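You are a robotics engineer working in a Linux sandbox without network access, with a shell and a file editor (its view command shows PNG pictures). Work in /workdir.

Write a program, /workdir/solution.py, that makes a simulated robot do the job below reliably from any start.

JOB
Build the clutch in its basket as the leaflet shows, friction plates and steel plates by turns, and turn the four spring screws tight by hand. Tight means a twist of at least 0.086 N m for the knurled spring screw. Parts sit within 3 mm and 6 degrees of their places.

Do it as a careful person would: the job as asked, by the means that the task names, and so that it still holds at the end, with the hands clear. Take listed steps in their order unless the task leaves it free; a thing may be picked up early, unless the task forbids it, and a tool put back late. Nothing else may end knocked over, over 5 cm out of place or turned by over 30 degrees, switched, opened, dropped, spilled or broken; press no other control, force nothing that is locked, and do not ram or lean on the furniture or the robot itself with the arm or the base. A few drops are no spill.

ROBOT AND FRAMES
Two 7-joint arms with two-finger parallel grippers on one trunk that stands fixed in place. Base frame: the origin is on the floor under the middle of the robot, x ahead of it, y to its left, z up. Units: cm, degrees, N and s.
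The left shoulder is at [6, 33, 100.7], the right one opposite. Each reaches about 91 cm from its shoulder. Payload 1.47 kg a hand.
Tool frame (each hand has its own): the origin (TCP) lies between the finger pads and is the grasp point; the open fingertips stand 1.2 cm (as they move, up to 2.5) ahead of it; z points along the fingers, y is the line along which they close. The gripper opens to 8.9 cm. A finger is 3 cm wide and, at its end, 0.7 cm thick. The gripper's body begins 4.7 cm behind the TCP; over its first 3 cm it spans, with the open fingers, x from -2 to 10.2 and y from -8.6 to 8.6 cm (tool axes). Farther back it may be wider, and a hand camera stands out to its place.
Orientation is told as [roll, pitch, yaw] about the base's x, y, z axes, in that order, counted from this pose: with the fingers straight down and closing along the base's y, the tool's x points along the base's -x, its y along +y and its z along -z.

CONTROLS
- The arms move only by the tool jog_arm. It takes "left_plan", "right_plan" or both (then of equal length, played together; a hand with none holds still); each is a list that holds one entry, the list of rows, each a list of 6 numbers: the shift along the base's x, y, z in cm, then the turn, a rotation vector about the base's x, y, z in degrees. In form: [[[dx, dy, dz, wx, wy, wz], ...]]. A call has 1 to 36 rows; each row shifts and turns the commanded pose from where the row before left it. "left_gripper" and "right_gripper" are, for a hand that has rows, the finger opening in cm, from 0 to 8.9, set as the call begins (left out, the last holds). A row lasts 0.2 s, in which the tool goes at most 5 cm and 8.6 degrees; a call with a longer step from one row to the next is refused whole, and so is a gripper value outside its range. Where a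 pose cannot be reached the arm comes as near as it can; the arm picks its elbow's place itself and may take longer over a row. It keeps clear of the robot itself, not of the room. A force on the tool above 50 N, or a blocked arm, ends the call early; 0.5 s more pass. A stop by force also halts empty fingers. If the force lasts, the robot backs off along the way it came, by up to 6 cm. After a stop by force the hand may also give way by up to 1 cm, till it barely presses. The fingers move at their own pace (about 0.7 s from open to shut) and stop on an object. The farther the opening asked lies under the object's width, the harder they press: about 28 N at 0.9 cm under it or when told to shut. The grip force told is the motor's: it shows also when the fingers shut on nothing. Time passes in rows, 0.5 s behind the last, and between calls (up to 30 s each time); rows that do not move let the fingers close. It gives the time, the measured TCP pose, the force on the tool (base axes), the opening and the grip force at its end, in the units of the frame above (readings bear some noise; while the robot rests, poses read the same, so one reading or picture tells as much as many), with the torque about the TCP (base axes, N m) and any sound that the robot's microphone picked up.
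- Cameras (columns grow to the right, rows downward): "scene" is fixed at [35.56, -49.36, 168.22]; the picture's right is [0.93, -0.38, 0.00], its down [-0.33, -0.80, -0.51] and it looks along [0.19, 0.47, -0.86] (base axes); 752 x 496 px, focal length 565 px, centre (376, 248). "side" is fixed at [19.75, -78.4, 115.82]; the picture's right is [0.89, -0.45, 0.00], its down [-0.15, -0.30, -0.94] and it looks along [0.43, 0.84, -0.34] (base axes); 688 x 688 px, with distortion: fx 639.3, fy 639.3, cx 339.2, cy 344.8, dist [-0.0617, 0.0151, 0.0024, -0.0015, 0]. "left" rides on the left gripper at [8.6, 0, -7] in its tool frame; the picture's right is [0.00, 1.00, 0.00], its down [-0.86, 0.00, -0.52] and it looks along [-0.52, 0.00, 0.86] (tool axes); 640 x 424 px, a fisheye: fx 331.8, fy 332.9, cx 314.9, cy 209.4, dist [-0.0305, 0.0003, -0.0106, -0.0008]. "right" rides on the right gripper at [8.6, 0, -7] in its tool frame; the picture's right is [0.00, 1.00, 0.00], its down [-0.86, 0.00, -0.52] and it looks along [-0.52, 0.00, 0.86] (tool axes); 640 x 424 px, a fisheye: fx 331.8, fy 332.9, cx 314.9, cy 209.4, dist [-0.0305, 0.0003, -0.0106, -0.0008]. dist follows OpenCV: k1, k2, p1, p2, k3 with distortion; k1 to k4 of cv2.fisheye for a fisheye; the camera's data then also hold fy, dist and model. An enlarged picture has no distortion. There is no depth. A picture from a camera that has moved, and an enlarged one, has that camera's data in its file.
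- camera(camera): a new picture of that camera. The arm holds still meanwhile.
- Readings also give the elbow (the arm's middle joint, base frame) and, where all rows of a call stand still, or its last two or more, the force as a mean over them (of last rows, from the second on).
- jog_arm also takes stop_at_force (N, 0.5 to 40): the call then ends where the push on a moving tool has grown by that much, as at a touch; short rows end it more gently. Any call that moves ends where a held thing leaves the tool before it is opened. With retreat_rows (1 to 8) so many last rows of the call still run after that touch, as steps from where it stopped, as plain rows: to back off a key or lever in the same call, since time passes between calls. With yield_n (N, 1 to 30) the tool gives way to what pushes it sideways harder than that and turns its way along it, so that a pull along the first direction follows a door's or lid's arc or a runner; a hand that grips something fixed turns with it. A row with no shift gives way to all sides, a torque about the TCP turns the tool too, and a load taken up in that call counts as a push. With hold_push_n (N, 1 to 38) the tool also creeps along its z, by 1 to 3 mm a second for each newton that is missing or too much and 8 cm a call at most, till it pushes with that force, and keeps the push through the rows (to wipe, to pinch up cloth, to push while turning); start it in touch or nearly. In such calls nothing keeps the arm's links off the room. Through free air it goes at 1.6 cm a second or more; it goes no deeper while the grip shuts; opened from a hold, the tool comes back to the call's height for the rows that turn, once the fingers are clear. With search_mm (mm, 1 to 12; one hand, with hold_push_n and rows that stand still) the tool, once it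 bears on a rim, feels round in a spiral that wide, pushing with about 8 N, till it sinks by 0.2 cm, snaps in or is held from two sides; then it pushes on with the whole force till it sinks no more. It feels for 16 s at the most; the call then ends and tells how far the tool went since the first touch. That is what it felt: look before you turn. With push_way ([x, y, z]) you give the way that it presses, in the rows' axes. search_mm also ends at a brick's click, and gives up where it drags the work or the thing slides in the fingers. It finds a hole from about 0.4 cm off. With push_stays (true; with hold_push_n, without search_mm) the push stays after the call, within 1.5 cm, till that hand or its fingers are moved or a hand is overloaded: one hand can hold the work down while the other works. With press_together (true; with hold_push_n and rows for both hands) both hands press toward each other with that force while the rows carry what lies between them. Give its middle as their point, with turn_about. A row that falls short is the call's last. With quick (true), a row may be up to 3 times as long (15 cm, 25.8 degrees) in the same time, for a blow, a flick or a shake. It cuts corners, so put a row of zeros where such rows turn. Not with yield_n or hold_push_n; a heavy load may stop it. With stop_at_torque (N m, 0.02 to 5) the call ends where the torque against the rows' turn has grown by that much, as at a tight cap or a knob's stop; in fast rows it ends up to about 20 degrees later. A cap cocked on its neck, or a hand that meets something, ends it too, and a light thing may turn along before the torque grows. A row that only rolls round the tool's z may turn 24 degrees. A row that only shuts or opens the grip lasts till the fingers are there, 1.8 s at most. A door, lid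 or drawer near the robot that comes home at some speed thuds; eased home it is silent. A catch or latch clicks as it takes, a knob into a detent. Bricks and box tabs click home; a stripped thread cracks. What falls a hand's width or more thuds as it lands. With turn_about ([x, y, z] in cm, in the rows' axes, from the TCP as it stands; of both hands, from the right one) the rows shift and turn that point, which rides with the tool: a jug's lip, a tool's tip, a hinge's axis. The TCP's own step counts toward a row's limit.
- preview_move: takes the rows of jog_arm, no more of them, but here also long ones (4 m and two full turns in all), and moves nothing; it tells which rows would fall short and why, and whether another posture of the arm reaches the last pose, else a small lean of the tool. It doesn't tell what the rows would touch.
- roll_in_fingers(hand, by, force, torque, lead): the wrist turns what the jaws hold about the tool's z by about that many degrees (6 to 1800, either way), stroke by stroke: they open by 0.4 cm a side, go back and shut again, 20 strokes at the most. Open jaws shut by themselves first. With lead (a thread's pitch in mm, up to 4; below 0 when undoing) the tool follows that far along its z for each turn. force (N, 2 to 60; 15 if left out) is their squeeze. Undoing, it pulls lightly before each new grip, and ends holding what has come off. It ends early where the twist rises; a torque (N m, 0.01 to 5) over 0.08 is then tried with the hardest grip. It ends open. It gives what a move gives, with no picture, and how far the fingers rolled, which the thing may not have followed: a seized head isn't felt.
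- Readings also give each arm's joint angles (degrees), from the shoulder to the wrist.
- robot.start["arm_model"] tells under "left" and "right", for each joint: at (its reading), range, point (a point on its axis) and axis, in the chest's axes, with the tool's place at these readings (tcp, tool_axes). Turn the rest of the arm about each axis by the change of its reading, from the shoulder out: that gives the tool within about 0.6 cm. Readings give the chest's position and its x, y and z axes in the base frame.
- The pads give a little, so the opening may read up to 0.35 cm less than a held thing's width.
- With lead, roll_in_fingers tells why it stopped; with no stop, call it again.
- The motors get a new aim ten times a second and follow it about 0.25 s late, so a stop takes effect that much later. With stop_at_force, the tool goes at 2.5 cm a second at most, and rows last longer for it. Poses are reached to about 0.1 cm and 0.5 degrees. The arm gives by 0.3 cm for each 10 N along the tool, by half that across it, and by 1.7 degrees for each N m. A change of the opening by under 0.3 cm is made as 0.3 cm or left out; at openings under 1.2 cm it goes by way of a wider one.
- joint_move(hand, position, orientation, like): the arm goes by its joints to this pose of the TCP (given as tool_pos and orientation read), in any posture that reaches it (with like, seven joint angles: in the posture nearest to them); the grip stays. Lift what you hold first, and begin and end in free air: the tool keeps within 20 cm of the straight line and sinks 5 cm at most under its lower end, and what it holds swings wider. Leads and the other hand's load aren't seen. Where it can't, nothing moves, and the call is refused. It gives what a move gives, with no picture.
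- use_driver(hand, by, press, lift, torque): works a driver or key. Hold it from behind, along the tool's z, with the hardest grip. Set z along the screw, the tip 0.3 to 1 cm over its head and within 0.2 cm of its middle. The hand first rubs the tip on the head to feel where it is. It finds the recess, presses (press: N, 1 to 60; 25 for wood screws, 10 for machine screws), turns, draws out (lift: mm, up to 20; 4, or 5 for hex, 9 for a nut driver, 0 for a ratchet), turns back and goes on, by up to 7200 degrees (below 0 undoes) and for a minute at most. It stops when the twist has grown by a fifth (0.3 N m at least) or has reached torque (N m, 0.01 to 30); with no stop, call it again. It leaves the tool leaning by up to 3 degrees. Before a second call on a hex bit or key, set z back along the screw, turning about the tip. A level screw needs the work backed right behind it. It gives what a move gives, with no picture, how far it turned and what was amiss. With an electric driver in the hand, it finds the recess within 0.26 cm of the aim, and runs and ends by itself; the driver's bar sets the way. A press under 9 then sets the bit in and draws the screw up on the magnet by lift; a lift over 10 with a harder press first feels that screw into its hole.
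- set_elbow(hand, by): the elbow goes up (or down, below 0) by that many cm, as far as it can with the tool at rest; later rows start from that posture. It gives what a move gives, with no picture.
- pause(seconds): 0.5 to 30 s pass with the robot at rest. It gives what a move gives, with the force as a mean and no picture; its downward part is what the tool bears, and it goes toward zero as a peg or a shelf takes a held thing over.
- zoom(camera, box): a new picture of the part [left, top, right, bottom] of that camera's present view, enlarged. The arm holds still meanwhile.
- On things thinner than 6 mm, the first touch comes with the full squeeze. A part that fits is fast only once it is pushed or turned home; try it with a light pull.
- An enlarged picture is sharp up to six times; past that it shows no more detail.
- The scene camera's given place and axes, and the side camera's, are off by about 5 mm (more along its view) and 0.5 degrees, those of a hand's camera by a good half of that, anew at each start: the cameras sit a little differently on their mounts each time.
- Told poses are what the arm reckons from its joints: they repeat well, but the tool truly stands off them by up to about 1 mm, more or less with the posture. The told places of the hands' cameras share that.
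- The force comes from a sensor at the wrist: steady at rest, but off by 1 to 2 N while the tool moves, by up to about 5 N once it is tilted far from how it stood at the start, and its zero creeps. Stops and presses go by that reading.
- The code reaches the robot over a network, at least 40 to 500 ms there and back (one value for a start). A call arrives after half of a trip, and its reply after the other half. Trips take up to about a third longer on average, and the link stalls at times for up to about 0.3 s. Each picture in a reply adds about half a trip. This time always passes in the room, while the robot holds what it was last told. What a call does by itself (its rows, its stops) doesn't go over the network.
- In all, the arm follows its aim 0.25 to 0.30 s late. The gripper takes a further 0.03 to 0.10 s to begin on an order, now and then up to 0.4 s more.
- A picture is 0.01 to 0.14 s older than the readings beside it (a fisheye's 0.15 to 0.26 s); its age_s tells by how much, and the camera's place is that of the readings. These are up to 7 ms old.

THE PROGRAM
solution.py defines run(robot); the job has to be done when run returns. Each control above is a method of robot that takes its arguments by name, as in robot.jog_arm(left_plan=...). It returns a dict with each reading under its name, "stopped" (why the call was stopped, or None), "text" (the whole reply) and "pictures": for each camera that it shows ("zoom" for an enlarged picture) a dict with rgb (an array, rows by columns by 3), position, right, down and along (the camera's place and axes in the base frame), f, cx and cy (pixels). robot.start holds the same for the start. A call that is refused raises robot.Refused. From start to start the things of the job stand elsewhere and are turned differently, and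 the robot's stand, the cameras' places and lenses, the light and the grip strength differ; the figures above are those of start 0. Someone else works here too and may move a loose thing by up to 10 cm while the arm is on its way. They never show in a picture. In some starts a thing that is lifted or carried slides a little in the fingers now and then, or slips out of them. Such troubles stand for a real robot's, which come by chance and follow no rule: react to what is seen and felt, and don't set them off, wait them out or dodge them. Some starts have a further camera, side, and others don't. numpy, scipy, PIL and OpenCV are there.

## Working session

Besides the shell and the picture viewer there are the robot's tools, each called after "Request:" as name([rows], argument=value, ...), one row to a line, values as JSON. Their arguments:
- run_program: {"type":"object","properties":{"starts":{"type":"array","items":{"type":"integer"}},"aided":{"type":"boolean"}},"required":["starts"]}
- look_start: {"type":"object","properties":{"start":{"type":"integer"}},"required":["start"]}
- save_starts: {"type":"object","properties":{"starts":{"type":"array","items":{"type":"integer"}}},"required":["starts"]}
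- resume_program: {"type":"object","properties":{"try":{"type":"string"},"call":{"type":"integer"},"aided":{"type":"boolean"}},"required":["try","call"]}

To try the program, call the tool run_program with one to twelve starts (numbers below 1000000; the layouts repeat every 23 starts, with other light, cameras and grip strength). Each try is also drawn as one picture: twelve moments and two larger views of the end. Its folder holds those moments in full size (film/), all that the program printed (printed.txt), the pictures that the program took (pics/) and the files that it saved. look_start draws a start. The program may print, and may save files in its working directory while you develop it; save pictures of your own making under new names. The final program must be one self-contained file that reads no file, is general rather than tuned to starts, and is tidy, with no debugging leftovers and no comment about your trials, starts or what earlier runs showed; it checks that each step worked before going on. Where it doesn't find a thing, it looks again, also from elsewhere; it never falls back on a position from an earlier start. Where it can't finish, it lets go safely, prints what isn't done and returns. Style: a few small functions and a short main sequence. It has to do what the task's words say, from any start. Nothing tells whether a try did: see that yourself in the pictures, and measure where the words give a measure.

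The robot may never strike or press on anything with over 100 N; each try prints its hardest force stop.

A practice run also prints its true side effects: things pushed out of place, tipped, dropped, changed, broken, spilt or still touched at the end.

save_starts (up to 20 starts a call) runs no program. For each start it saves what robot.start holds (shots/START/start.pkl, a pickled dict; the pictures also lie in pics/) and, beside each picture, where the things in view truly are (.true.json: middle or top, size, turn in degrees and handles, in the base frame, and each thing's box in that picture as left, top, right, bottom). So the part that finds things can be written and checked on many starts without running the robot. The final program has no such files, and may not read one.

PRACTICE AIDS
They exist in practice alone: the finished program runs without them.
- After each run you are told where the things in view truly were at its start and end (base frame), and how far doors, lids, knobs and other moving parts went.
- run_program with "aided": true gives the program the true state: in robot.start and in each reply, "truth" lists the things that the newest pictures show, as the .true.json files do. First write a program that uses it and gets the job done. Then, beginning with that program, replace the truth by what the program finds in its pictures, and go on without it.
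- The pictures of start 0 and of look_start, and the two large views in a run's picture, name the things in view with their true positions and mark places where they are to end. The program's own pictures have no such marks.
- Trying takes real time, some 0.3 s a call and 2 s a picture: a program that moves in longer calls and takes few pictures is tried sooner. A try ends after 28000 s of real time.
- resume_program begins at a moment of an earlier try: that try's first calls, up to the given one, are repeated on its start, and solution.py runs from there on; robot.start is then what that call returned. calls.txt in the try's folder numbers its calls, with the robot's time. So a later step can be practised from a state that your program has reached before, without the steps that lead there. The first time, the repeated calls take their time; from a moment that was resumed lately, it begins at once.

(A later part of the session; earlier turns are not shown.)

```bash
cd /workdir; cat src/a_head.py src/b_hand.py src/c_view.py src/d_fit.py
```

```text
"""Builds the clutch: five plates, the pressure plate, four springs and four hand-tight screws.

Lengths are in cm, angles in degrees, poses are 4 x 4 matrices in the base frame.
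"""
import itertools
from collections import namedtuple
from contextlib import suppress
from functools import cached_property, lru_cache

import cv2
import numpy as np
from scipy import ndimage
from scipy.optimize import least_squares
from scipy.spatial.transform import Rotation

X, Y, Z = np.eye(3)


class Trouble(Exception):
    """A step did not work."""


# ---------------------------------------------------------------- geometry

def unit(v):
    return v / np.linalg.norm(v, axis=-1, keepdims=True)


def heading(angle):
    """Level unit vector(s) at an angle from the base's x."""
    a = np.radians(angle)
    return np.stack([np.cos(a), np.sin(a), 0 * a], -1)


def bearing(v):
    return np.degrees(np.arctan2(v[1], v[0]))


def wrap(angle, period=360):
    return (angle + period / 2) % period - period / 2


def angle_between(a, b):
    return np.degrees(np.arccos(np.clip(a @ b, -1, 1)))


def pose(shift=(0, 0, 0), turn=(0, 0, 0)):
    """The pose made of a shift and a rotation vector."""
    T = np.eye(4)
    T[:3, :3] = cv2.Rodrigues(np.radians(np.array(turn, float)))[0]
    T[:3, 3] = shift
    return T


def frame(origin, z, x=X):
    """The pose at origin with this z axis, and its x axis as near to x as can be."""
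    if abs(unit(z) @ unit(x)) > 0.9999:
        x = np.roll(x, 1)
    y = unit(np.cross(z, x))
    T = pose(origin)
    T[:3, :3] = np.c_[np.cross(y, unit(z)), y, unit(z)]
    return T


def apply(T, points):
    return points @ T[:3, :3].T + T[:3, 3]


def inverse(T):
    return np.linalg.inv(T)


def step_between(A, B):
    """Shift and rotation vector, in the base's axes, that lead from pose A to pose B."""
    turn = Rotation.from_matrix(B[:3, :3] @ A[:3, :3].T).as_rotvec(degrees=True)
    return np.r_[B[:3, 3] - A[:3, 3], turn]


def distance(A, B):
    return np.linalg.norm(A[:3, 3] - B[:3, 3])


def tilt(T):
    return angle_between(T[:3, 2], Z)


def raised(T, height):
    return pose(Z * height) @ T


def lattice(xs, ys, zs):
    return np.array(list(itertools.product(xs, ys, zs)), float)


# ---------------------------------------------------------------- the hands

FINGERS_DOWN = pose(turn=(0, 180, 0))
FINGER = 0.7


def fingertip(opening):
    """How far the fingertips stand ahead of the TCP."""
    return np.sqrt(5.47 ** 2 - (opening / 2 - 0.9) ** 2) - 2.95


def pad_outline(opening):
    """Points round the edge of one finger's pad, on both of its faces."""
    edge = [(1.1, 0), (1.38, 0.12), (1.5, 0.4), (0.55, 0), (0, 0)]
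    edge += [(1.5, back) for back in (0.9, 1.4, 2, 2.6, 3.3, 4)]
    return np.array([(sign * x, opening / 2 + out, fingertip(opening) - back)
                     for x, back in edge for sign in (1, -1) for out in (0, FINGER / 2, FINGER)])


@lru_cache
def hand_points(opening):
    """Points on the outside of the whole gripper, in the tool frame."""
    half, tip = opening / 2, fingertip(opening)
    side = np.vstack([
        pad_outline(opening),
        lattice((-0.6, 0, 0.6), [half + 1.35], tip - np.array([0.8, 1.5, 2.5, 3.5])),
        lattice((-1.4, 1.4), [half + 0.3, half + 1.8], [tip - 4.4]),
        lattice((-0.8, 0.8), [5.1 + 0.42 * opening], [-3.9]),
        lattice((-2.3, 0, 2.3), (0, 1.7, 3.4, 5), [-4.5]),
        lattice((-3.2, 3.2), (0, 2.5, 5), (-8, -12)),
        lattice((-4.4, 0, 4.4), (0, 5.5), (-16, -20, -25)),
        lattice([-6.4], (0, 2.1), (-7.4, -9.5, -11.8)),
        lattice((7, 9, 11), (0, 1.7), (-6.3, -10))])
    return np.vstack([side, side * [1, -1, 1]])


class Hand:
    """One arm with its gripper and its camera."""

    def __init__(self, robot, side, bench):
        self.robot, self.side, self.bench = robot, side, bench
        self.arm = {key: np.array(value) for key, value in robot.start["arm_model"][side].items()}
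        self.chest = np.array(robot.start["chest position"])
        self.shoulder = self.chest + self.arm["point"][0]
        self.read(robot.start)
        picture = robot.start["pictures"][side]
        self.camera = inverse(self.pose) @ frame(picture["position"], np.array(picture["along"]), np.array(picture["right"]))
        colours = picture["rgb"].reshape(-1, 3).astype(float)
        self.table_colour = np.median(colours[colours[:, 2] > 1.2 * colours[:, 0] + 8], axis=0)
        self.first_view = View(picture, self)
        self.basket = raised(self.pose, -35)

    def read(self, reply):
        told = Rotation.from_euler("xyz", reply[self.side + "_orientation"], degrees=True)
        self.pose = pose(reply[self.side + "_tool_pos"], told.as_rotvec(degrees=True)) @ FINGERS_DOWN
        self.joints = np.array(reply[self.side + "_joint angles"])
        self.opening = reply[self.side + "_opening"]
        self.force = np.array(reply[self.side + "_contact_force"])
        return reply

    def chain(self, joints):
        """The tool's pose, the joints' axes and points on them, at these joint angles."""
        T, axes, points = pose(self.chest), [], []
        for axis, point, angle in zip(self.arm["axis"], self.arm["point"], joints - self.arm["at"]):
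            axes.append(T[:3, :3] @ axis)
            points.append(apply(T, point))
            T = T @ pose(point, axis * angle) @ pose(-point)
        tool = frame(self.arm["tcp"], self.arm["tool_axes"][2], self.arm["tool_axes"][0])
        return T @ tool, np.array(axes), np.array(points)

    def stretch(self, T):
        """Distance from the shoulder to the wrist with the tool at T."""
        flange = T[:3, 3] - 24.7 * T[:3, 2] - self.shoulder
        along = flange @ T[:3, 2]
        return np.hypot(along, np.sqrt(flange @ flange - along ** 2) - 7.6)

    def solve(self, T):
        """Elbow-up joint angles for pose T, well within their ranges, or None."""
        if not 24 < self.stretch(T) < 63.8:
            return None
        sense = self.arm["axis"][0][2]
        joints = np.array([sense * bearing(T[:3, 3] - self.shoulder), 30, 0, 80, 0, 50, 0])
        left = inverse(self.chain(joints)[0]) @ T
        joints[6] = sense * bearing([left[0, 0] + left[1, 1], left[1, 0] - left[0, 1]])
        for _ in range(30):
            tool, axes, points = self.chain(joints)
            miss = step_between(tool, T) / np.repeat([30, 57.3], 3)
            if np.linalg.norm(miss) < 2e-3:
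                joints = wrap(joints)
                return joints if abs(joints[6]) < 160 and abs(joints[4]) < 130 and joints[5] > -70 else None
            J = np.c_[np.cross(axes, tool[:3, 3] - points) / 30, axes].T * [1, 1, 0, 1, 1, 1, 1]
            change = np.degrees(np.linalg.solve(J.T @ J + 1e-3 * np.eye(7), J.T @ miss))
            joints += change / max(1, abs(change).max() / 20)
            joints[3] = max(joints[3], 28)
        return None

    def jog(self, rows, opening=None, **options):
        """Plays rows; tells whether they ran to their end."""
        if opening is not None:
            options[self.side + "_gripper"] = float(np.clip(opening, 0, 8.9))
        for first in range(0, len(rows), 36):
            options[self.side + "_plan"] = [np.array(rows[first:first + 36], float).tolist()]
            if self.read(self.robot.jog_arm(**options))["stopped"]:
                return False
        return True

    def follow(self, path, opening=None, pace=3.0, **options):
        """Goes through poses on straight lines, at pace cm a row, and eases into the last."""
        rows = []
        for A, B in zip([self.pose] + path, path):
            step = step_between(A, B)
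            count = int(max(np.linalg.norm(step[:3]) / pace, np.linalg.norm(step[3:]) / 8.4)) + 1
            rows += [step / count] * count
        return self.jog(rows[:-1] + [rows[-1] * part for part in (0.7, 0.3, 0, 0, 0)], opening, **options)

    def set_fingers(self, opening):
        self.jog([np.zeros(6)], opening)

    def look(self, point=None, radius=None):
        """A whole picture, or an enlarged one of what lies within radius of point."""
        if point is None:
            return View(self.robot.camera(camera=self.side)["pictures"][self.side], self)
        ball = point + radius * unit(lattice(*[(-1, 0.01, 1)] * 3))
        rim = self.first_view.pixels(apply(inverse(self.pose @ self.camera), ball))
        size = self.first_view.rgb.shape[1::-1]
        low = np.clip(rim.min(0), 0, np.subtract(size, 40))
        box = np.r_[low, np.clip(rim.max(0), low + 40, size)].astype(int).tolist()
        return View(self.robot.zoom(camera=self.side, box=box)["pictures"]["zoom"], self)


# ---------------------------------------------------------------- pictures

class View:
    """A picture of a hand's camera, with its projection and the materials that it shows."""

    def __init__(self, picture, hand):
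        self.picture, self.hand, self.rgb = picture, hand, picture["rgb"]
        self.tool, self.opening = hand.pose, hand.opening

    @property
    def pose(self):
        return self.tool @ self.hand.camera

    def pixels(self, seen):
        """Pixel coordinates of points given in the camera's frame."""
        p = self.picture
        off_axis = np.hypot(seen[..., :1], seen[..., 1:2]) + 1e-9
        if p.get("model") == "fisheye":
            angle = np.minimum(np.arctan2(off_axis, seen[..., 2:]), 1.3)
            scale = angle * np.polyval([*p["dist"][::-1], 1], angle ** 2) / off_axis
        else:
            scale = 1 / np.maximum(seen[..., 2:], 0.1)
        return seen[..., :2] * scale * [p["f"], p.get("fy", p["f"])] + [p["cx"] - 0.5, p["cy"] - 0.5]

    def project(self, points):
        return self.pixels(apply(inverse(self.pose), points))

    def sample(self, image, points, outside=0):
        """The values that an image of this view has at a 2D array of points."""
        where = self.project(points).astype(np.float32)
        return cv2.remap(np.asarray(image, np.float32), where, None, cv2.INTER_LINEAR, borderValue=[outside] * 3)

    def relative(self, floor):
        """How much warmer, yellower and brighter than the table each pixel is, on a log scale."""
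        light = cv2.GaussianBlur(self.rgb.astype(np.float32), (0, 0), 1)
        r, g, b = np.log((light + floor) / (self.hand.table_colour + floor)).transpose(2, 0, 1)
        return r - g, g - b, g

    @cached_property
    def tones(self):
        return np.dstack(self.relative(20)).astype(np.float32) * np.float32([1, 1, 0.4])

    def fingers(self):
        """A mask of the hand's own fingers."""
        mask = np.zeros(self.rgb.shape[:2], np.uint8)
        for sign in (1, -1):
            pad = np.vstack([pad_outline(self.opening) + shift for shift in lattice((-0.2, 0.2), (-0.2, 0.7), [0.2])])
            corners = self.project(apply(self.tool, pad * [1, sign, 1])).astype(np.int32)
            cv2.fillConvexPoly(mask, cv2.convexHull(corners), 1)
        return mask > 0

    @cached_property
    def shows(self):
        """A mask for each material, told apart by how its colour differs from the table's."""
        warm, yellow, g = self.relative(4)
        b = g - yellow
        bluish = (warm + yellow < 0.24) & (b > -1.3)
        span = int(3.2 * self.picture["f"] / max(self.pose[2, 3] - self.hand.basket[2, 3], 12))
        nearby = ndimage.grey_closing(np.where(bluish, b, -9), size=span)
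        dark = b < np.where(nearby > -9, nearby, -0.1) - 0.42
        gold = (yellow > 0.8) & (yellow > warm + 0.3)
        wood = (warm + yellow > 0.72) & (warm < 0.58) & ~gold
        lining = (warm > 0.58) & (warm < 1.05) & (yellow > 0.4) & ~gold
        steel = (abs(warm + yellow - 0.46) < 0.22) & (g > -0.3)
        return {"table": bluish & ~(dark & (warm + yellow > 0.17)), "dark": dark & (warm + yellow < 0.7) & ~self.fingers(),
                "gold": gold, "red": warm > 1.05, "lining": lining, "steel": steel, "flat": wood | lining | steel}


# ---------------------------------------------------------------- fitting models to pictures
# An outline has a row for each of its points: the point and the edge's direction there.
# A stiffness holds a fit back along and about the fitted thing's own x, y and z.

LOOSE = np.repeat([0.003, 0.0002], 3)
UPRIGHT = np.array([0.003, 0.003, 0.01, 0.05, 0.05, 0.0002])
LYING = np.array([0.03, 0.003, 0.003, 0.0002, 0.01, 0.05])
RESTING = np.repeat([0.05, 0.005], 3)
PINCHED = np.array([0.01, 0.01, 0.01, 0.002, 0.0004, 0.0004])


def arc(radius, angles, centre=(0, 0, 0)):
    angles = np.array(angles, float)
    return np.c_[centre + radius * heading(angles), heading(angles + 90)]


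def segment(a, b, count):
    return np.c_[np.linspace(a, b, count), np.tile(unit(np.subtract(b, a)), (count, 1))]


def around(count, *pieces, first=0):
    """Outline pieces, repeated evenly round the z axis."""
    rows = np.vstack(pieces).reshape(-1, 3)
    return np.vstack([apply(pose(turn=Z * (first + 360 * k / count)), rows) for k in range(count)]).reshape(-1, 6)


def solid_outline(cylinders, eye):
    """What shows of a stack of cylinders (bottom, top, radius) from a point: rims and flanks."""
    rows = []
    for low, high, radius in cylinders:
        rows += [arc(radius, np.arange(0, 360, 12 / radius), Z * height) for height in (low, high)]
        flank = np.degrees(np.arccos(min(1, radius / np.hypot(*eye[:2]))))
        for side in radius * heading(bearing(eye) + np.array([flank, -flank])):
            rows.append(segment(side + Z * low, side + Z * high, int((high - low) / 0.14) + 2)[1:-1])
    rows = np.vstack(rows)
    rays = rows[:, None, :3] + unit(eye - rows[:, None, :3]) * np.arange(0.06, 3, 0.06)[:, None]
    out, up = np.hypot(rays[..., 0], rays[..., 1]), rays[..., 2]
    hidden = [((out < radius - 0.02) & (up > low + 0.01) & (up < high - 0.01)).any(1) for low, high, radius in cylinders]
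    return rows[~np.any(hidden, axis=0)]


def find_edges(view, outline, T, reach):
    """Looks across an outline at pose T for the best edge within reach.

    Gives the outline's points that have one and, in the camera's frame, the normals of the
    planes through the camera and those edges.
    """
    seen = inverse(view.pose) @ T
    points, along = apply(seen, outline[:, :3]), outline[:, 3:] @ seen[:3, :3].T
    across, steps = unit(np.cross(along, points)), np.linspace(-reach, reach, 41)
    where = view.pixels(points[:, None] + steps[:, None] * across[:, None]).astype(np.float32)
    profile = cv2.remap(view.tones, where, None, cv2.INTER_LINEAR, borderMode=cv2.BORDER_REPLICATE)
    blur = max(1.5, 30 * seen[2, 3] / view.picture["f"] / reach)
    contrast = np.linalg.norm(ndimage.gaussian_filter1d(profile, blur, axis=1, order=1, mode="nearest"), axis=2) * blur
    best = (contrast * (1 - 0.5 * (steps / reach) ** 2)).argmax(1)
    found = (contrast.max(1) > 0.016) & (abs(where[:, 20] / view.rgb.shape[1::-1] - 0.5) < 0.49).all(1)
    return outline[found, :3], unit(np.cross(along, points + steps[best, None] * across))[found]


def edge_misses(T, views, edges):
    return np.concatenate([(apply(inverse(view.pose) @ T, points) * normals).sum(1)
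                           for view, (points, normals) in zip(views, edges)])


def fit(shape, views, T, reaches, stiffness=LOOSE):
    """Lays a shape on the pictures' edges, from pose T on; gives its pose and the share of its outline that fits.

    The shape gives its outline as seen from a point.
    """
    start, step = T, np.zeros(6)
    for reach in reaches:
        outlines = [shape(apply(inverse(T), view.pose[:3, 3])) for view in views]
        edges = [find_edges(view, outline, T, reach) for view, outline in zip(views, outlines)]
        step = least_squares(lambda s: np.r_[edge_misses(start @ pose(s[:3], s[3:]), views, edges), np.tile(s * stiffness, 20)],
                             step, loss="cauchy", f_scale=reach / 5, x_scale=np.repeat([1, 15], 3), max_nfev=6).x
        T = start @ pose(step[:3], step[3:])
    return T, np.sum(abs(edge_misses(T, views, edges)) < reach / 2.7) / sum(map(len, outlines))


def best_fit(shape, views, starts, reaches):
    """The best of the fits from several starts, each a pose and a stiffness."""
    return max((fit(shape, views, T, reaches, stiffness) for T, stiffness in starts), key=lambda found: found[1])
```

```bash
cd /workdir; cat src/e_parts.py src/f_basket.py src/g_motion.py
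```

```text
# ---------------------------------------------------------------- the clutch and its parts
# The basket's frame stands on the table under its middle. A plate's frame lies in its top
# face, a spring's in its middle, a screw's under its flange; z is their axis, upward when built in.

ALL_ROUND = np.arange(0, 360, 20)
POSTS = 2.7 * heading(np.array([45, 135, 315, 225]))
POST_TOP = 7.4
SCREW_LOOSE, SCREW_TIGHT = 8.45, 7.85
LEAFLET_HALF = 21
BASE_OUTLINE = around(4, segment([8.5, -8, 0.7], [8.5, 8, 0.7], 25))
HUB_OUTLINE = np.vstack([
    around(4, arc(0.316, ALL_ROUND, [2.7, 0, POST_TOP]), arc(0.55, ALL_ROUND, [2.7, 0, POST_TOP]), first=45),
    arc(3.54, np.arange(0, 360, 6), Z * 4.75), arc(1.31, ALL_ROUND, Z * 3.73)])

Grip = namedtuple("Grip", "cost pose width")
ROUGH = 4


def pinches(lean, level, width, aside=0, back=0, cost=0, about=np.eye(4)):
    """The two grips, camera to either side, across a part's axis, with the tool leaning from it toward the part's x.

    The axis passes between the pads at this level, aside of their middle and back from their end.
    """
    tool = about @ pose(Z * level, Y * lean) @ FINGERS_DOWN @ pose([-aside, 0, back - fingertip(width)])
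    return [Grip(cost, tool @ pose(turn=Z * roll), width) for roll in (0, 180)]


def end_pinches(leans, level, width, turn=0):
    """Grips from a part's top end; a leaning pad is set aside, so that its low corner stays near that level."""
    return [grip for lean in leans for grip in pinches(
        lean, level + 0.5 * np.tan(np.radians(lean)), width, -0.65 * np.sign(lean), 0, lean / 20, pose(turn=Z * turn))]


def rough_pinches(level, width, turn):
    """Grips that only serve to move a lying part, turned so about the upright: with any part of the pads, at any lean."""
    about, cost = pose(Z * level, Y * 90) @ pose(turn=Z * turn), ROUGH + abs(wrap(turn, 90)) / 25
    return [grip for lean, aside, back in lattice((-42, -28, -14, 0, 14, 28, 42), (-1, 0, 1), (0.15, 0.45)) for grip in pinches(
        lean, 0, width, aside, back, cost + abs(lean) / 30 + abs(aside) / 2 + 3 * (0.45 - back), about)]


class Part:
    """A kind of part. It looks the same after a turn by its period."""

    @cached_property
    def symmetries(self):
        return [pose(turn=Z * turn) for turn in range(0, 360, self.period)]


class Plate(Part):
    """A flat part with a band of its material to be spotted by."""
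    radius, spread, drop = 6.1, 16, 2.4
    hull, face = arc(6.1, ALL_ROUND, -Z * 0.8)[:, :3], arc(4.9, range(0, 360, 7))[:, :3]

    def shape(self, eye):
        return self.outline

    def lying(self, point, course):
        return pose(point + Z * self.thickness, Z * course)

    def guesses(self, point, ground):
        return [(pose(point, Z * yaw), LOOSE) for yaw in np.arange(0, self.period, 7.5)]

    def landings(self):
        """Poses, told from its seat, in which it may come to rest there: home, caught all round or on one side."""
        caught = [pose(Z * up, Z * self.period * turn) for up in (0.9, 1.8) for turn in (-0.25, 0, 0.25, 0.5)]
        return [np.eye(4)] + caught + [pose(Z * 0.6, 7 * heading(way)) for way in range(0, 360, 45)]

    def lies_in(self, T):
        """Whether pose T, told from a seat, is that seat."""
        return np.hypot(*T[:2, 3]) < 0.3 and abs(T[2, 3]) < 0.25 and tilt(T) < 2.5


class Ring(Plate):
    """A plate that is held from inside, by spreading the fingers."""
    approach, hold, release = -1.0, 0.4, -0.4
    band, covers = (4.45, 5.35), (3.75, 6.3)

    def grips(self, height):
        depth = min(height - 0.05, 0.56)
        return [grip for lean in (0, 7, 13) for turn, width in self.holds for grip in pinches(
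            lean, -depth - lean / 100, width, cost=lean / 7, about=pose(turn=Z * turn))]


class FrictionPlate(Ring):
    name, material, side, period, thickness = "friction plate", "lining", "left", 45, 0.3
    holds = [(turn, 6.72) for turn in range(0, 45, 5)]
    outline = around(
        8, arc(4.33, np.arange(0, 45, 9)), arc(5.45, (12, 19, 26, 33)), segment([6.04, -0.4, 0], [6.04, 0.4, 0], 2),
        segment([5.6, 0.59, 0], [5.9, 0.59, 0], 3), segment([5.6, -0.59, 0], [5.9, -0.59, 0], 3))


class SteelPlate(Ring):
    name, material, side, period, thickness = "steel plate", "steel", "right", 30, 0.13
    holds = [(0, 6.56), (15, 6.5)]
    outline = around(
        12, arc(5.45, (0, 7.5, 15, 22.5)), arc(4.34, (10, 15, 20)), segment([3.99, -0.15, 0], [3.99, 0.15, 0], 2),
        segment([4.08, 0.3, 0], [4.24, 0.3, 0], 2), segment([4.08, -0.3, 0], [4.24, -0.3, 0], 2))


class PressurePlate(Plate):
    name, material, side, period, thickness = "pressure plate", "red", "left", 90, 0.75
    approach, hold, release = 1.4, -1.0, 0.35
    band, covers = (4.3, 5.35), (0, 6)
    outline = around(4, arc(5.44, np.arange(0, 90, 5)), arc(0.6, ALL_ROUND, [2.7, 0, 0.05]),
                     arc(0.9, (0, 18, 36, 54, 72), Z * 1.3), first=45)

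    def grips(self, height):
        return end_pinches((0, 12, 22), 0.45, 2.2, 45)


class SmallPart(Part):
    """A round part that may stand or lie."""
    radius, spread, drop, period = 1.7, 22, 0.6, 10
    approach, hold, release = 1.0, -1.0, 0.8
    side, band, covers = "right", (0, 0.9), (0, 1)
    hull = lattice((-1, 1), (-1, 1), (-1.5, 1.1))

    def shape(self, eye):
        return solid_outline(self.cylinders, eye)

    def landings(self):
        leaning = [pose(self.foot, 13 * heading(way)) @ pose(-self.foot) for way in range(0, 360, 60)]
        return [pose(Z * up) for up in (0, -0.6, 0.6)] + leaning

    def lying(self, point, course):
        """The pose in which it lies on the ground at this point; its x is up."""
        return frame(point + Z * self.lying_height, heading(course) - Z * self.lying_slope, Z)


class Spring(SmallPart):
    name, material = "spring", "dark"
    cylinders = [(-1.05, 1.05, 0.88), (1.04, 1.05, 0.68)]
    face, foot = np.vstack([arc(0.78, ALL_ROUND, Z * height)[:, :3] for height in (-0.8, 1)]), -Z
    lying_height, lying_slope = 0.88, 0
    symmetries = [pose(turn=X * flip) @ pose(turn=Z * turn) for flip in (0, 180) for turn in range(0, 360, 10)]

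    def guesses(self, point, ground):
        return ([(pose(middle), UPRIGHT) for middle in (ground + Z * 1.1, point)]
                + [(self.lying(ground, course), LYING) for course in range(-90, 90, 20)])

    def grips(self, height):
        return (end_pinches((0, 12, 22, 35), 0.25, 1.75) + pinches(90, 0.2, 1.75, -1.5, 0.55, 1)
                + rough_pinches(0, 1.75, 0) + rough_pinches(0, 2.2, 90) + rough_pinches(0, 2.2, 25) + rough_pinches(0, 2.2, -25))

    def lies_in(self, T):
        return np.hypot(*T[:2, 3]) < 0.4 and abs(T[2, 3]) < 0.8 and abs(T[2, 2]) > 0.95


class Screw(SmallPart):
    name, material = "screw", "gold"
    cylinders = [(-1.5, 0, 0.27), (0, 0.175, 0.975), (0.175, 1.15, 0.85), (1.14, 1.15, 0.31)]
    lying_height, lying_slope = 0.97, 0.14
    face, foot = np.vstack([arc(0.7, ALL_ROUND, Z * height)[:, :3] for height in (0.3, 0.7)]), -Z * 1.55

    def guesses(self, point, ground):
        return ([(pose(point - Z * down), UPRIGHT) for down in (0.3, 0.7, 1.1)]
                + [(frame(ground + Z * 1.15, -Z), UPRIGHT)]
                + [(self.lying(ground - 0.5 * heading(course), course), LYING) for course in range(0, 360, 15)])

    def grips(self, height):
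        """By the head, clear of the flange, which would cock it; or roughly, by the flange, the ends or the shank."""
        grips = end_pinches((0, 12, 22, 35, 45), 0.35, 1.68) + pinches(90, 0.42, 1.68, -1.5, 0.45, 1)
        grips += pinches(94, 0.42, 1.68, -1.5, 0.55, 1.6)
        for lean in (98, 115, 130):
            grips += pinches(lean, 0.35 + 0.53 * np.tan(np.radians(lean - 90)), 1.68, -1.5, 0.7, lean / 40)
        for lean in (98, 115, 130, 145):
            grips += pinches(lean, -0.65, 0.56, 1.0, 0.2, ROUGH + 1)
        for level, width, turn in ((0.2, 1.9, 0), (-0.2, 2.7, 90), (0.4, 2.1, 25), (0.4, 2.1, -25)):
            grips += rough_pinches(level, width, turn)
        return grips

    def lies_in(self, T):
        tip = apply(T, self.foot) - self.foot
        return np.hypot(*tip[:2]) < 0.35 and tip[2] < 0.3 and tilt(T) < 25


FRICTION, STEEL, PRESSURE, SPRING, SCREW = FrictionPlate(), SteelPlate(), PressurePlate(), Spring(), Screw()


# ---------------------------------------------------------------- finding the basket

def level_grid(centre, half, step):
    """A square of points about centre, as a 2D array."""
    ticks = np.arange(-half, half + step / 2, step)
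    return lattice(ticks, ticks, [0]).reshape(len(ticks), len(ticks), 3) + centre


def share(image, window):
    """For each place, the mean of an image over a window about it."""
    return cv2.filter2D(image, -1, window / np.float32(window.sum()), borderType=cv2.BORDER_CONSTANT)


def spot_basket(views):
    """The likeliest pose of the basket's square base: not table, with table round it."""
    best, window = (0, None), level_grid(0, 10.4, 0.4)
    for height in np.arange(66, 84.0, 1.5):
        grid = level_grid([58, 5, height + 0.8], 48, 0.4)
        bare = [view.sample(view.shows["table"], grid) for view in views]
        for yaw in range(-45, 45, 5):
            size = abs(apply(pose(turn=-Z * yaw), window)).max(-1)
            score = sum(share(each, abs(size - 9.2) < 0.7) - share(each, abs(size - 7.6) < 0.7) for each in bare)
            if score.max() > best[0]:
                best = score.max(), pose(grid.reshape(-1, 3)[score.argmax()] - Z * 0.8, Z * yaw)
    return best[1] if best[0] > 0.4 * len(views) else None


def spot_leaflet(views, basket):
    """The middle of the leaflet's foot, in the basket's frame: a strip where the table ends."""
    grid = level_grid(X * 20, 33, 0.3)
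    bare = np.max([view.sample(view.shows["table"], apply(basket, grid)) for view in views], axis=0)
    x, y, _ = level_grid(0, 24, 0.3).transpose(2, 0, 1)
    foot = (abs(x - 0.7) < 0.8) & (abs(y) < LEAFLET_HALF)
    score = share(bare, (abs(x) < 1.5) & ~foot) - share(bare, foot)
    return grid.reshape(-1, 3)[np.argmax(score * (abs(grid - X * 20).max(-1) < 10))]


def calibrate(hand, views, guess):
    """Finds the basket, and how the hand's camera truly sits, from pictures of the basket from several sides."""
    starts = [(guess @ pose(shift), UPRIGHT) for shift in lattice((-1, 1), (-1, 1), (-2, 0, 2))]
    guess = best_fit(lambda eye: BASE_OUTLINE, views, starts, (2, 1.5, 1, 0.7, 0.5))[0]
    told, good, edges = hand.camera, [], []
    for view in views:
        base = fit(lambda eye: BASE_OUTLINE, [view], guess, (1, 0.7, 0.5), UPRIGHT)[0]
        starts = [(base @ pose(shift), UPRIGHT) for shift in lattice((-0.2, 0, 0.2), (-0.2, 0, 0.2), [0])]
        T, quality = best_fit(lambda eye: HUB_OUTLINE, [view], starts, (0.2, 0.12, 0.08))
        if quality > 0.55:
            good.append(view)
            edges.append(find_edges(view, HUB_OUTLINE, T, 0.08))
    if len(good) < 3:
        return False

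    def residuals(x):
        hand.camera, hand.basket = told @ pose(x[:3], x[3:6]), frame(guess[:3, 3] + x[6:9], Z, heading(x[9]))
        return np.r_[edge_misses(hand.basket, good, edges), np.tile(x[:6] * 0.04, 200)]

    x = np.r_[np.zeros(9), bearing(guess[:3, 0])]
    for scale in (0.4, 0.04):
        x = least_squares(residuals, x, loss="cauchy", f_scale=scale).x
    return np.mean(abs(residuals(x)[:-1200]) < 0.06) > 0.6


# ---------------------------------------------------------------- moving about the bench

CLUTTER = 3.6
HOVER = 4.5
LINK = 7.5
NO_LOAD = np.zeros((0, 3))
DETOURS = sorted(lattice((0, -15, 15), (0, -3, -7, -12, -20, -30), (0, 20, 40)), key=np.linalg.norm)


class Bench:
    """What stands fixed on the table, in the basket's frame: the basket with its parts, the leaflet, the wall."""

    def __init__(self):
        self.hands, self.failed, self.built = [], [], []
        self.leaflet, self.pillars = X * 14, np.array([[0, 0, 5.8, 4.8]])
        self.add(5.8 * heading(np.arange(0, 360, 12)), 0.45, 5.45)
        self.add(POSTS, 0.55, POST_TOP)
        self.add(lattice((-7.3, 7.3), (-7.3, 7.3), [0]), 0.8, 1.4)

    def add(self, places, radius, top):
        self.pillars = np.vstack([self.pillars, [[x, y, radius, top] for x, y, _ in places]])

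    def floor(self, points, margin):
        """How high things reach under these points, or within their margins."""
        x, y, radius, top = self.pillars.T[:, :, None]
        pillars = (top * (np.hypot(points[:, 0] - x, points[:, 1] - y) < radius + margin)).max(0)
        return np.maximum(pillars, 0.8 * (abs(points[:, :2]).max(1) < 8.5 + margin))

    def from_leaflet(self, points):
        """How far these points keep from the leaflet, which leans back, and from the wall behind it."""
        behind, beside, up = (points - self.leaflet).T
        leaflet = np.max([abs(beside) - LEAFLET_HALF, (up - 2 * behind - 1) / np.sqrt(5), up - 27.5], axis=0)
        return np.minimum(leaflet, 18.5 - behind)


def gap(hand, T, opening, clutter=0, load=NO_LOAD):
    """How much room there is round the gripper and its load with the tool at T, over clutter of this height."""
    points = hand_points(round(opening, 1))
    margin = np.r_[np.maximum(0.1, 0.05 * (-points[:, 2])), np.full(len(load), 0.8)]
    points = apply(inverse(hand.basket) @ T, np.vstack([points, load]))
    least = np.min(np.minimum(points[:, 2] - clutter, hand.bench.from_leaflet(points) - 0.2 - clutter / 3) - margin)
    return least if least < -2 else min(least, np.min(points[:, 2] - margin - hand.bench.floor(points, margin)))


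def arm_gap(hand, joint_points):
    """How much room there is round the forearm: to the bench, and to the other arm where that is parked."""
    forearm = np.linspace(joint_points[3], joint_points[5], 5)
    points, mirrored = apply(inverse(hand.basket), forearm), forearm * [1, -1, 1] - hand.shoulder
    over = points[:, 2] - np.maximum(hand.bench.floor(points, LINK), CLUTTER)
    across = mirrored @ heading(-65 * np.sign(hand.shoulder[1])) - LINK
    return np.min([over, hand.bench.from_leaflet(points), across, np.hypot(*mirrored.T[:2]) - 17]) - LINK


def strain(hand, T, opening, clutter=0):
    """How awkward pose T is for the arm; infinite where it is out of reach or would touch something."""
    stretch = hand.stretch(T)
    joints = hand.solve(T) if stretch < 64 and gap(hand, T, opening, clutter) >= 0 else None
    if joints is None or arm_gap(hand, hand.chain(joints)[2]) < 0:
        return np.inf
    return (joints[6] / 150) ** 2 + (joints[4] / 120) ** 2 + max(0, stretch - 58) / 5


def route(hand, goal, opening, load):
    """Tool poses on a way to these joint angles, joint by joint, with the least detour that keeps clear."""
    start, best = hand.solve(hand.pose), (np.inf, None, None)
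    if start is None or abs(start[6] - hand.joints[6]) > 90:
        start = hand.joints
    change = goal - start
    for turn, lift, fold in DETOURS:
        detour = np.array([turn, lift, 0, fold, 0, 0, 0])
        count = int(max(abs(change[3:]).max() / 6.5, np.max(abs(change[:3]) + 4 * abs(detour[:3])) / 3)) + 3
        way = [hand.chain(start + change * s + detour * min(1, 4 * s, 4 - 4 * s)) for s in np.linspace(0, 1, count)]
        gaps = np.array([min(gap(hand, T, opening, CLUTTER, load), arm_gap(hand, points), 0) for T, _, points in way])
        lacks = np.maximum(np.linspace(gaps[0], gaps[-1], count) - gaps, 0)
        cost = np.linalg.norm(detour) / 20 + lacks.sum()
        best = min(best, (cost, [T for T, _, _ in way[1:-1]], lacks.max()), key=lambda option: option[0])
        if best[0] <= np.linalg.norm(detour) / 20 + 1e-6:
            break
    if best[2] > 2:
        raise Trouble("the arm finds no clear way")
    return best[1]


def swing(hand, T, opening=None, load=NO_LOAD):
    """Takes the tool to pose T through free air."""
    goal = hand.solve(T)
    if goal is None:
        raise Trouble("a pose is out of reach")
    if not hand.follow(route(hand, goal, max(hand.opening, opening or 0), load) + [T], opening, pace=4.8):
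        raise Trouble("the arm was stopped on its way")
    if abs(hand.joints[2]) > 20:
        hand.read(hand.robot.set_elbow(hand=hand.side, by=15))
    if abs(step_between(hand.pose, T) / np.repeat([0.3, 1], 3)).max() > 1:
        hand.follow([T])
    if distance(hand.pose, T) > 1:
        raise Trouble("the arm fell short")


def park(hand):
    outward = heading(25 * np.sign(hand.shoulder[1]))
    T = frame(hand.shoulder + 40 * outward, -Z, outward)
    if distance(hand.pose, T) > 3:
        swing(hand, T)


def travel(hand, T, opening=None, load=NO_LOAD):
    """Gets the other arm out of the way, then goes to pose T."""
    for other in hand.bench.hands:
        if other is not hand:
            park(other)
    swing(hand, T, opening, load)


def look_from(hand, point, away, out, across=0, twist=0):
    """Points the open hand at a point from this far away, leaning out and across about so; tells whether it could."""
    about = pose(point, Z * bearing(point - hand.shoulder)) @ pose(turn=X * across)
    changes = lattice((0, 10, -10, 20, -20, 30, -35), (0, 35, -35, 70, -70, 105, -105), [0])
    for more_out, turn, _ in sorted(changes, key=lambda change: abs(change[0]) + abs(change[1]) / 3):
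        T = about @ pose(turn=Z * turn) @ pose(turn=-Y * (out + more_out)) @ frame(Z * away, -Z, heading(twist))
        sight = apply(inverse(hand.basket), np.linspace((T @ hand.camera)[:3, 3], point, 12)[:-2])
        if hand.bench.from_leaflet(sight).min() > 1.5 and strain(hand, T, 8.9, CLUTTER + 1) < np.inf:
            travel(hand, T, 8.9)
            return True
    return False


def lower(hand, T, force=5):
    """Goes to pose T, slowly at the end, unless it is twice stopped by a touch; gives how far it is still off."""
    for _ in range(2):
        above = hand.pose[2, 3] - T[2, 3]
        heights = np.r_[np.arange(above - 0.5, 1.5, -0.5), np.arange(1.4, -0.1, -0.2)]
        hand.follow([raised(T, height) for height in heights[heights < above]] or [T], stop_at_force=force)
        if distance(hand.pose, T) < 0.3:
            break
    return distance(hand.pose, T)


def rise(hand, height=HOVER):
    return hand.follow([raised(hand.pose, 1), raised(hand.pose, height)], pace=0.8)
```

```bash
cd /workdir; cat src/h_search.py src/i_handle.py src/j_main.py
```

```text
# ---------------------------------------------------------------- finding the parts

Found = namedtuple("Found", "hand pose views")


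def spot_scores(part, views, grid):
    """For each point of a level grid, how well the part's material fills its band there, and ends there."""
    inner, outer = part.band
    out = np.hypot(*level_grid(0, outer + 1.4, grid[1, 0, 0] - grid[0, 0, 0]).T[:2])
    seen = np.mean([view.sample(view.shows[part.material], grid) for view in views], axis=0) ** 2
    return share(seen, (out >= inner) & (out <= outer)) - 1.5 * share(seen, abs(out - outer - 1) < 0.3)


def on_bench(hand, points):
    """The places on the bench that lie under these points."""
    told = apply(inverse(hand.basket), points.reshape(-1, 3))
    near = abs(told[:, :2]).max(1) < 8.5
    told[:, 2] = 0
    told[near, 2] = np.minimum(hand.bench.floor(told[near], 0), 5.5)
    return apply(hand.basket, told).reshape(points.shape)


def candidates(part, view):
    """The places in an overview where such a part seems to lie, the likeliest first."""
    hand = view.hand
    grid = on_bench(hand, level_grid(hand.basket[:3, 3], 66, 0.25)) + Z * 1.4
    score = ndimage.gaussian_filter(spot_scores(part, [view], grid), 1)
    peaks = (score == ndimage.maximum_filter(score, 9)) & (score > 0.22)
    points = apply(inverse(hand.basket), grid[peaks])
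    loose = (hand.bench.from_leaflet(points) > 0) & (abs(points[:, :2]).max(1) > 8.5)
    loose &= np.hypot(*(grid[peaks] - view.pose[:3, 3]).T[:2]) < 40
    return grid[peaks][loose][np.argsort(-score[peaks][loose])]


def showing(part, views, T):
    """The share of a part's face at pose T that shows its material."""
    return np.mean([view.sample(view.shows[part.material], apply(T, part.face)[None]) for view in views])


def close_views(hand, part, point):
    """Enlarged pictures of a place from two sides, as far as the hand can get there."""
    sides = part.spread * np.array([1, -1, 0, 2, -2])
    views = (hand.look(point, part.radius + 2.5) for across in sides if look_from(hand, point, 11, 24, across))
    return list(itertools.islice(views, 2))


def make_out(part, views, point, starts=()):
    """The pose of the part that close views show near a point, or None."""
    grids = np.array([level_grid(point + Z * height, part.radius + 3.5, 0.12) for height in np.arange(-1, 2.6, 0.25)])
    scores = np.array([spot_scores(part, views, grid) for grid in grids]) * (np.hypot(*(grids - point).T[:2]).T < 2.2)
    if scores.max() > 0.15:
        middle = grids.reshape(-1, 3)[scores.argmax()]
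        starts = [*starts, *part.guesses(middle, on_bench(views[0].hand, middle))]
    if starts:
        T, quality = best_fit(part.shape, views, starts, (0.4, 0.3, 0.2, 0.12, 0.08))
        return T if quality > 0.45 and showing(part, views, T) > 0.3 else None


def inspect(hand, part, point, starts=()):
    """Looks closely from two sides for the part near a point; gives what it found, or None."""
    views = close_views(hand, part, point)
    T = make_out(part, views, point, starts) if views else None
    return None if T is None else Found(hand, T, views + [hand.look()])


def overview(hand, x=10, y=24):
    """A picture from high over a place, told from the basket, on the hand's own side; None where it can't get there."""
    place = apply(hand.basket, np.array([x, y * np.sign(hand.shoulder[1]), 0]))
    return hand.look() if look_from(hand, place, 30, 28) else None


def search(bench, part):
    """Looks over the table from one place after another, first where such parts belong, and yields those it finds."""
    for hand in sorted(bench.hands, key=lambda hand: hand.side != part.side):
        tried = []
        for x, y in ((10, 24), (24, 32), (-2, 4), (4, 42)):
            view = overview(hand, x, y)
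            for point in candidates(part, view)[:6] if view else ():
                if all(np.linalg.norm(point - other) > 2 for other in tried):
                    tried.append(point)
                    found = inspect(hand, part, point)
                    if found:
                        yield found


# ---------------------------------------------------------------- choosing a grip

Plan = namedtuple("Plan", "cost hand pose grip goal")
NO_PLAN = Plan(np.inf, None, None, None, None)
EASY = 6


def cheapest(plans):
    return min(plans, key=lambda plan: plan.cost, default=NO_PLAN)


def room_in(clear, step):
    """For each place of a grid, how far it is from the edge of the clear places; below zero outside them."""
    clear = ndimage.binary_closing(clear, iterations=2)
    return step * (ndimage.distance_transform_edt(clear) - ndimage.distance_transform_edt(~clear))


def surroundings(part, found):
    """Maps of the room round a part: between all things, and over the flat ones."""
    grid = level_grid(found.pose[:3, 3] * [1, 1, 0] + Z * found.hand.basket[2, 3], 15, 0.15)
    out = np.hypot(*level_grid(0, 15, 0.15).T[:2])
    known = (out >= part.covers[0]) & (out < part.covers[1])
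    known |= abs(apply(inverse(found.hand.basket), grid)[..., :2]).max(-1) < 8.8

    def seen(material, height):
        return np.max([view.sample(view.shows[material], grid + Z * height) for view in found.views], axis=0) > 0.5

    return (room_in(known | seen("table", 0.7) & seen("table", 1.4), 0.15),
            room_in(known | seen("table", 2) | seen("flat", 2), 0.15))


def crowding(found, rooms, T, opening):
    """How near the low parts of the gripper at pose T come to the things round a part."""
    points = apply(T, hand_points(round(opening, 1)))
    height = points[:, 2] - found.hand.basket[2, 3]
    x, y = np.clip((points - found.pose[:3, 3]).T[:2] / 0.15 + 100.5, 0, 200).astype(int)
    room = np.where(height < 2.3, rooms[0][x, y], rooms[1][x, y])
    return np.max(np.maximum(0.45 - room, 0) * np.select([height < 1.6, height < CLUTTER], [10, 4]))


def awkwardness(hand, T, opening):
    """The strain at pose T and over it, and more where something went wrong near that pose before."""
    cost = strain(hand, T, opening)
    if cost < np.inf:
        cost = max(cost, strain(hand, raised(T, HOVER), opening))
    return cost + sum(3 * np.exp(-np.linalg.norm(step_between(T, other) / np.repeat([4, 25], 3))) for other in hand.bench.failed)


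def letting_go(hand, part, grip, goals):
    """The cheapest of the goals at which a part in this grip can be let go: its cost, and the part's pose then."""
    best, opening = (np.inf, None), grip.width + part.release
    for cost, goal in goals:
        T = hand.basket @ goal @ grip.pose
        if cost < best[0] and T[2, 2] < 0.2 and hand.stretch(T) < 64 and gap(hand, raised(T, part.drop), opening) >= 0:
            drop = next(drop for drop in np.linspace(0, part.drop, 16) if gap(hand, raised(T, drop), opening) >= 0)
            cost += drop + awkwardness(hand, raised(T, drop), opening)
            best = min(best, (cost, raised(goal, drop)), key=lambda option: option[0])
    return best


def plan(part, found, goals, roughest=np.inf):
    """The cheapest way for the hand that found a part to take it to one of the goals."""
    hand, rooms, options, best = found.hand, surroundings(part, found), [], NO_PLAN
    grips = [grip for grip in part.grips(found.pose[2, 3] - hand.basket[2, 3]) if grip.cost < roughest]
    for (number, grip), T in itertools.product(enumerate(grips), found.pose @ part.symmetries):
        tool, opening = T @ grip.pose, grip.width + part.approach
        sunk = max(0, -0.09 - gap(hand, tool, opening)) if tool[2, 2] < -0.55 and hand.stretch(tool) < 64 else np.inf
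        if sunk < 0.25:
            options.append((grip.cost + 6 * sunk + crowding(found, rooms, tool, opening), number, raised(T, sunk)))
    ending = lru_cache(None)(lambda number: letting_go(hand, part, grips[number], goals))
    for cost, number, T in sorted(options, key=lambda option: option[0]):
        grip = grips[number]
        if cost < best.cost:
            cost += awkwardness(hand, raised(T @ grip.pose, 0.1), grip.width + part.approach)
        if cost < best.cost:
            best = cheapest([best, Plan(cost + ending(number)[0], hand, T, grip, ending(number)[1])])
    return best


def free_goals(hand, part):
    """Places on the bare table to lay a part on and take it up again with ease; its top points away from the arm."""
    view, goals = overview(hand), []
    if view is None:
        return goals
    grid = level_grid(hand.basket[:3, 3] + Z * 0.7, 60, 0.4)
    room = room_in(view.sample(view.shows["table"], grid) > 0.5, 0.4) - part.radius
    costs = np.maximum(3.5 - room, 0) + abs(np.hypot(*(grid - hand.shoulder).T[:2]).T - 52) / 10 + 9 * (room < 1)
    while len(goals) < 24 and costs.min() < 5:
        place = grid.reshape(-1, 3)[costs.argmin()] - Z * 0.7
        course = bearing(place - hand.shoulder)
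        cost = costs.min() + awkwardness(hand, frame(place + 4 * (Z + heading(course)), -Z, heading(course)), 3)
        if cost < np.inf:
            goals += [(cost + abs(turn) / 120, inverse(hand.basket) @ part.lying(place, course + turn))
                      for turn in range(-180, 180, 30)]
        costs[np.hypot(*(grid - place).T[:2]).T < 8] = np.inf
    return goals


def plans(part, found, seat):
    """Yields ways to a part's seat for one hand, then the other; then ways to a handier place, which cost more."""
    seats = [(0, T) for T in seat @ part.symmetries]
    yield plan(part, found, seats, ROUGH)
    other = next(hand for hand in found.hand.bench.hands if hand is not found.hand)
    also = other.stretch(frame(found.pose[:3, 3], -Z)) < 64 and inspect(other, part, found.pose[:3, 3], [(found.pose, LOOSE)])
    if also:
        yield plan(part, also, seats, ROUGH)
    for each in filter(None, () if isinstance(part, Ring) else (found, also)):
        yield plan(part, each, free_goals(each.hand, part))


def choose(part, finds, seat):
    """The first easy way to bring on one of the parts that are found, or else the cheapest."""
    best = NO_PLAN
    for found in finds:
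        for option in plans(part, found, seat):
            best = cheapest([best, option])
            if best.cost < EASY:
                return best
        if best.cost < EASY + ROUGH:
            break
    if best is NO_PLAN:
        raise Trouble(f"no {part.name} is to be seen where it can be gripped")
    return best


# ---------------------------------------------------------------- picking and placing

def refit(hand, part, held):
    """Looks at a plate in the hand, which may have shifted there, and gives its pose in the tool frame."""
    if isinstance(part, SmallPart):
        return held
    T = hand.pose @ held
    view = hand.look(T[:3, 3], part.radius + 1.2)
    tries = [fit(part.shape, [view], T, reaches, PINCHED) for reaches in ((0.15, 0.1, 0.08), (0.5, 0.3, 0.2, 0.12, 0.08))]
    T, quality = max(tries, key=lambda found: found[1])
    if quality < 0.5 or showing(part, [view], T) < 0.3:
        raise Trouble(f"the {part.name} is not in the hand as it should be")
    return inverse(hand.pose) @ T


def pinched(held):
    """The pose in the tool frame that a round part takes when the pads close on it."""
    x, _, z, origin = held[:3].T
    if abs(z[1]) > 0.7:
        return held
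    return frame(origin * [1, 0, 1], z * [1, 0, 1], x)


def reach_for(hand, part, T, grip):
    """Brings the hand over a part and makes sure that it still lies at pose T; gives the picture."""
    travel(hand, raised(T @ grip.pose, HOVER), grip.width + part.approach)
    view = hand.look(T[:3, 3], part.radius + 1.2)
    if fit(part.shape, [view], T, (0.2, 0.15, 0.1), RESTING)[1] < 0.4 or showing(part, [view], T) < 0.3:
        raise Trouble(f"the {part.name} has been moved")
    return view


def way_out(part, T, view):
    """The shift that draws a ring out from under the pressure plate, where that lies on its edge."""
    rim = arc(6.2, range(0, 360, 3))[:, :3]
    covered = view.sample(view.shows["red"], apply(T, rim)[None])[0] > 0.5
    if isinstance(part, Ring) and covered.any():
        return -1.5 * unit(T[:3, :3] @ rim[covered].mean(0))
    return np.zeros(3)


def pick(hand, part, T, grip, aside):
    """Takes up the part at pose T from over it, first a little aside; gives its pose in the tool frame."""
    if lower(hand, T @ grip.pose) > 0.3:
        raise Trouble(f"the fingers met something on their way to the {part.name}")
    hand.set_fingers(grip.width + part.hold)
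    if part.hold < 0 and abs(hand.opening - grip.width) > (0.3 if grip.cost < ROUGH else 0.5):
        raise Trouble(f"the grip on the {part.name} is {hand.opening} cm wide")
    held = inverse(hand.pose) @ T
    path = [pose(shift) @ hand.pose for shift in (Z * 0.5, Z * 0.7 + aside, Z * HOVER + aside)]
    if not hand.follow(path, pace=0.8):
        raise Trouble(f"the {part.name} did not come up")
    return refit(hand, part, pinched(held) if isinstance(part, SmallPart) else held)


def place(hand, part, held, goal):
    """Brings a held part to a goal in the basket's frame."""
    onto_post = np.hypot(*goal[:2, 3]) < 5 and not isinstance(part, Ring)
    goal = hand.basket @ goal
    travel(hand, raised(goal @ inverse(held), HOVER), load=apply(held, part.hull))
    end = goal @ inverse(refit(hand, part, held))
    hand.follow([raised(end, HOVER - 1)], pace=0.5)
    if lower(hand, end, 4) > 0.3 and onto_post:
        hand.jog(np.zeros((5, 6)), hold_push_n=5, search_mm=4, push_way=[0, 0, -1])
        if hand.pose[2, 3] - end[2, 3] > 0.3 or distance(hand.pose, end) > 1:
            raise Trouble(f"the {part.name} does not go onto its post")


def put_back(hand, T, width):
    """Sets whatever the hand holds down again where it was taken up, with the tool at T."""
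    if abs(hand.opening - width) < 0.5 and distance(hand.pose, T) > 0.5:
        if distance(hand.pose, raised(T, HOVER)) > HOVER:
            rise(hand)
            travel(hand, raised(T, HOVER))
        lower(hand, T)


def move(part, plan):
    """Carries out a plan. Where that fails, it puts the part back and notes the pose that failed."""
    _, hand, T, grip, goal = plan
    trying = T @ grip.pose
    view = reach_for(hand, part, T, grip)
    try:
        held = pick(hand, part, T, grip, way_out(part, T, view))
        trying = hand.basket @ goal @ grip.pose
        place(hand, part, held, goal)
    except Trouble:
        hand.bench.failed.append(trying)
        put_back(hand, T @ grip.pose, grip.width)
        raise
    finally:
        hand.set_fingers(grip.width + part.release)
        rise(hand)


# ---------------------------------------------------------------- the job

def find_basket(bench):
    """Finds the basket and the leaflet roughly, from where the hands stand or from farther to the sides."""
    views = [hand.first_view for hand in bench.hands]
    for _ in range(3):
        guess = spot_basket(views)
        if guess is not None:
            bench.leaflet = spot_leaflet(views, guess)
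            return guess
        for hand in bench.hands:
            hand.follow([pose([-3, 6 * np.sign(hand.shoulder[1]), 4]) @ hand.pose])
        views = [hand.look() for hand in bench.hands]
    raise Trouble("the basket is not to be seen")


def gauge(hand, guess):
    """Looks at the basket from several sides, to find it exactly and to gauge the hand's camera on it."""
    hub, views, side = apply(guess, Z * 4), [], np.sign(hand.shoulder[1])
    out = np.clip(1.6 * (np.hypot(*(hub - hand.shoulder)[:2]) - 60), 0, 30)
    for away in (13, 11, 16):
        ways = [(away + 4, out), (away, out, 0, 110), (away, out, 0, -110), (away, out + 25), (away, out + 5, -30 * side)]
        views += [hand.look(hub, 10) for way in ways if look_from(hand, hub, *way)]
        if calibrate(hand, views, guess):
            return
    raise Trouble("the basket is not clear to see")


def survey(bench):
    left, right = bench.hands
    left.basket = right.basket = find_basket(bench)
    views = []
    for hand in bench.hands:
        gauge(hand, left.basket)
        views.append(overview(hand) or hand.first_view)
    bench.leaflet = spot_leaflet(views, left.basket)


def check(hand, part, goal):
    """Looks how a part has come to rest that was to go to a goal in the basket's frame."""
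    T = hand.basket @ goal
    return inspect(hand, part, T[:3, 3], [(T @ landing, LOOSE) for landing in part.landings()])


def build_in(bench, part, seat):
    """Brings a part to its seat, which is told in the basket's frame."""
    hand, goal, bench.failed = None, seat, []
    for _ in range(12):
        try:
            found = hand and check(hand, part, goal)
            if found and part.lies_in(inverse(hand.basket @ seat) @ found.pose):
                return
            plan = choose(part, [found] if found else search(bench, part), seat)
            hand, goal = plan.hand, plan.goal if distance(plan.goal, seat) > 5 else seat
            move(part, plan)
        except Trouble as trouble:
            print(f"{trouble}; looking again")
            goal = seat
    raise Trouble(f"a {part.name} is not in its place")


def roll(hand, torque):
    """Turns the screw between the fingers; tells whether its twist rose to this torque."""
    for _ in range(4):
        reply = hand.read(hand.robot.roll_in_fingers(hand=hand.side, by=1800, force=15, torque=torque, lead=1))
        if "stopped" in reply["text"]:
            return "rose to the torque" in reply["text"]
    return False


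def tighten(bench, post):
    """Turns a screw that stands in its post till it is tight and all the way down."""
    height, grip = SCREW_LOOSE, pinches(0, 0.35, 1.7)[0]
    for _ in range(3):
        ways = [(hand, hand.basket @ pose(post + Z * height, Z * turn) @ grip.pose)
                for hand in bench.hands for turn in (45, 135, 225, 315)]
        hand, T = min(ways, key=lambda way: strain(way[0], raised(way[1], HOVER), 3.6))
        travel(hand, raised(T, HOVER), 3.6)
        tight = lower(hand, T) < 0.4 and roll(hand, 0.12) and roll(hand, 0.14)
        hand.set_fingers(3)
        rise(hand)
        found = check(hand, SCREW, pose(post + Z * SCREW_TIGHT))
        if found:
            height = np.clip(found.pose[2, 3] - hand.basket[2, 3], SCREW_TIGHT, SCREW_LOOSE)
        if tight and found and height < SCREW_TIGHT + 0.3:
            return
    raise Trouble("a screw is not tight")


def build(bench):
    for part, top in ((FRICTION, 3.87), (STEEL, 4.0), (FRICTION, 4.32), (STEEL, 4.45), (FRICTION, 4.77), (PRESSURE, 5.5)):
        build_in(bench, part, pose(Z * top))
    bench.add([0 * Z], 5.8, 5.6)
    bench.add([0 * Z], 1.1, 6.85)
    for post in POSTS:
        build_in(bench, SPRING, pose(post + Z * 6.7))
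        bench.add([post], 0.9, 7.85)
    for post in POSTS:
        build_in(bench, SCREW, pose(post + Z * 8.5))
        tighten(bench, post)
        bench.add([post], 1, 9)


def run(robot):
    bench = Bench()
    bench.hands = [Hand(robot, side, bench) for side in ("left", "right")]
    try:
        survey(bench)
        build(bench)
        print("The clutch is built and its four screws are tight.")
    except (Trouble, robot.Refused) as trouble:
        print(f"The clutch is not finished: {trouble}. The steps after that are not done.")
    for hand in bench.hands:
        with suppress(Trouble, robot.Refused):
            park(hand)
```

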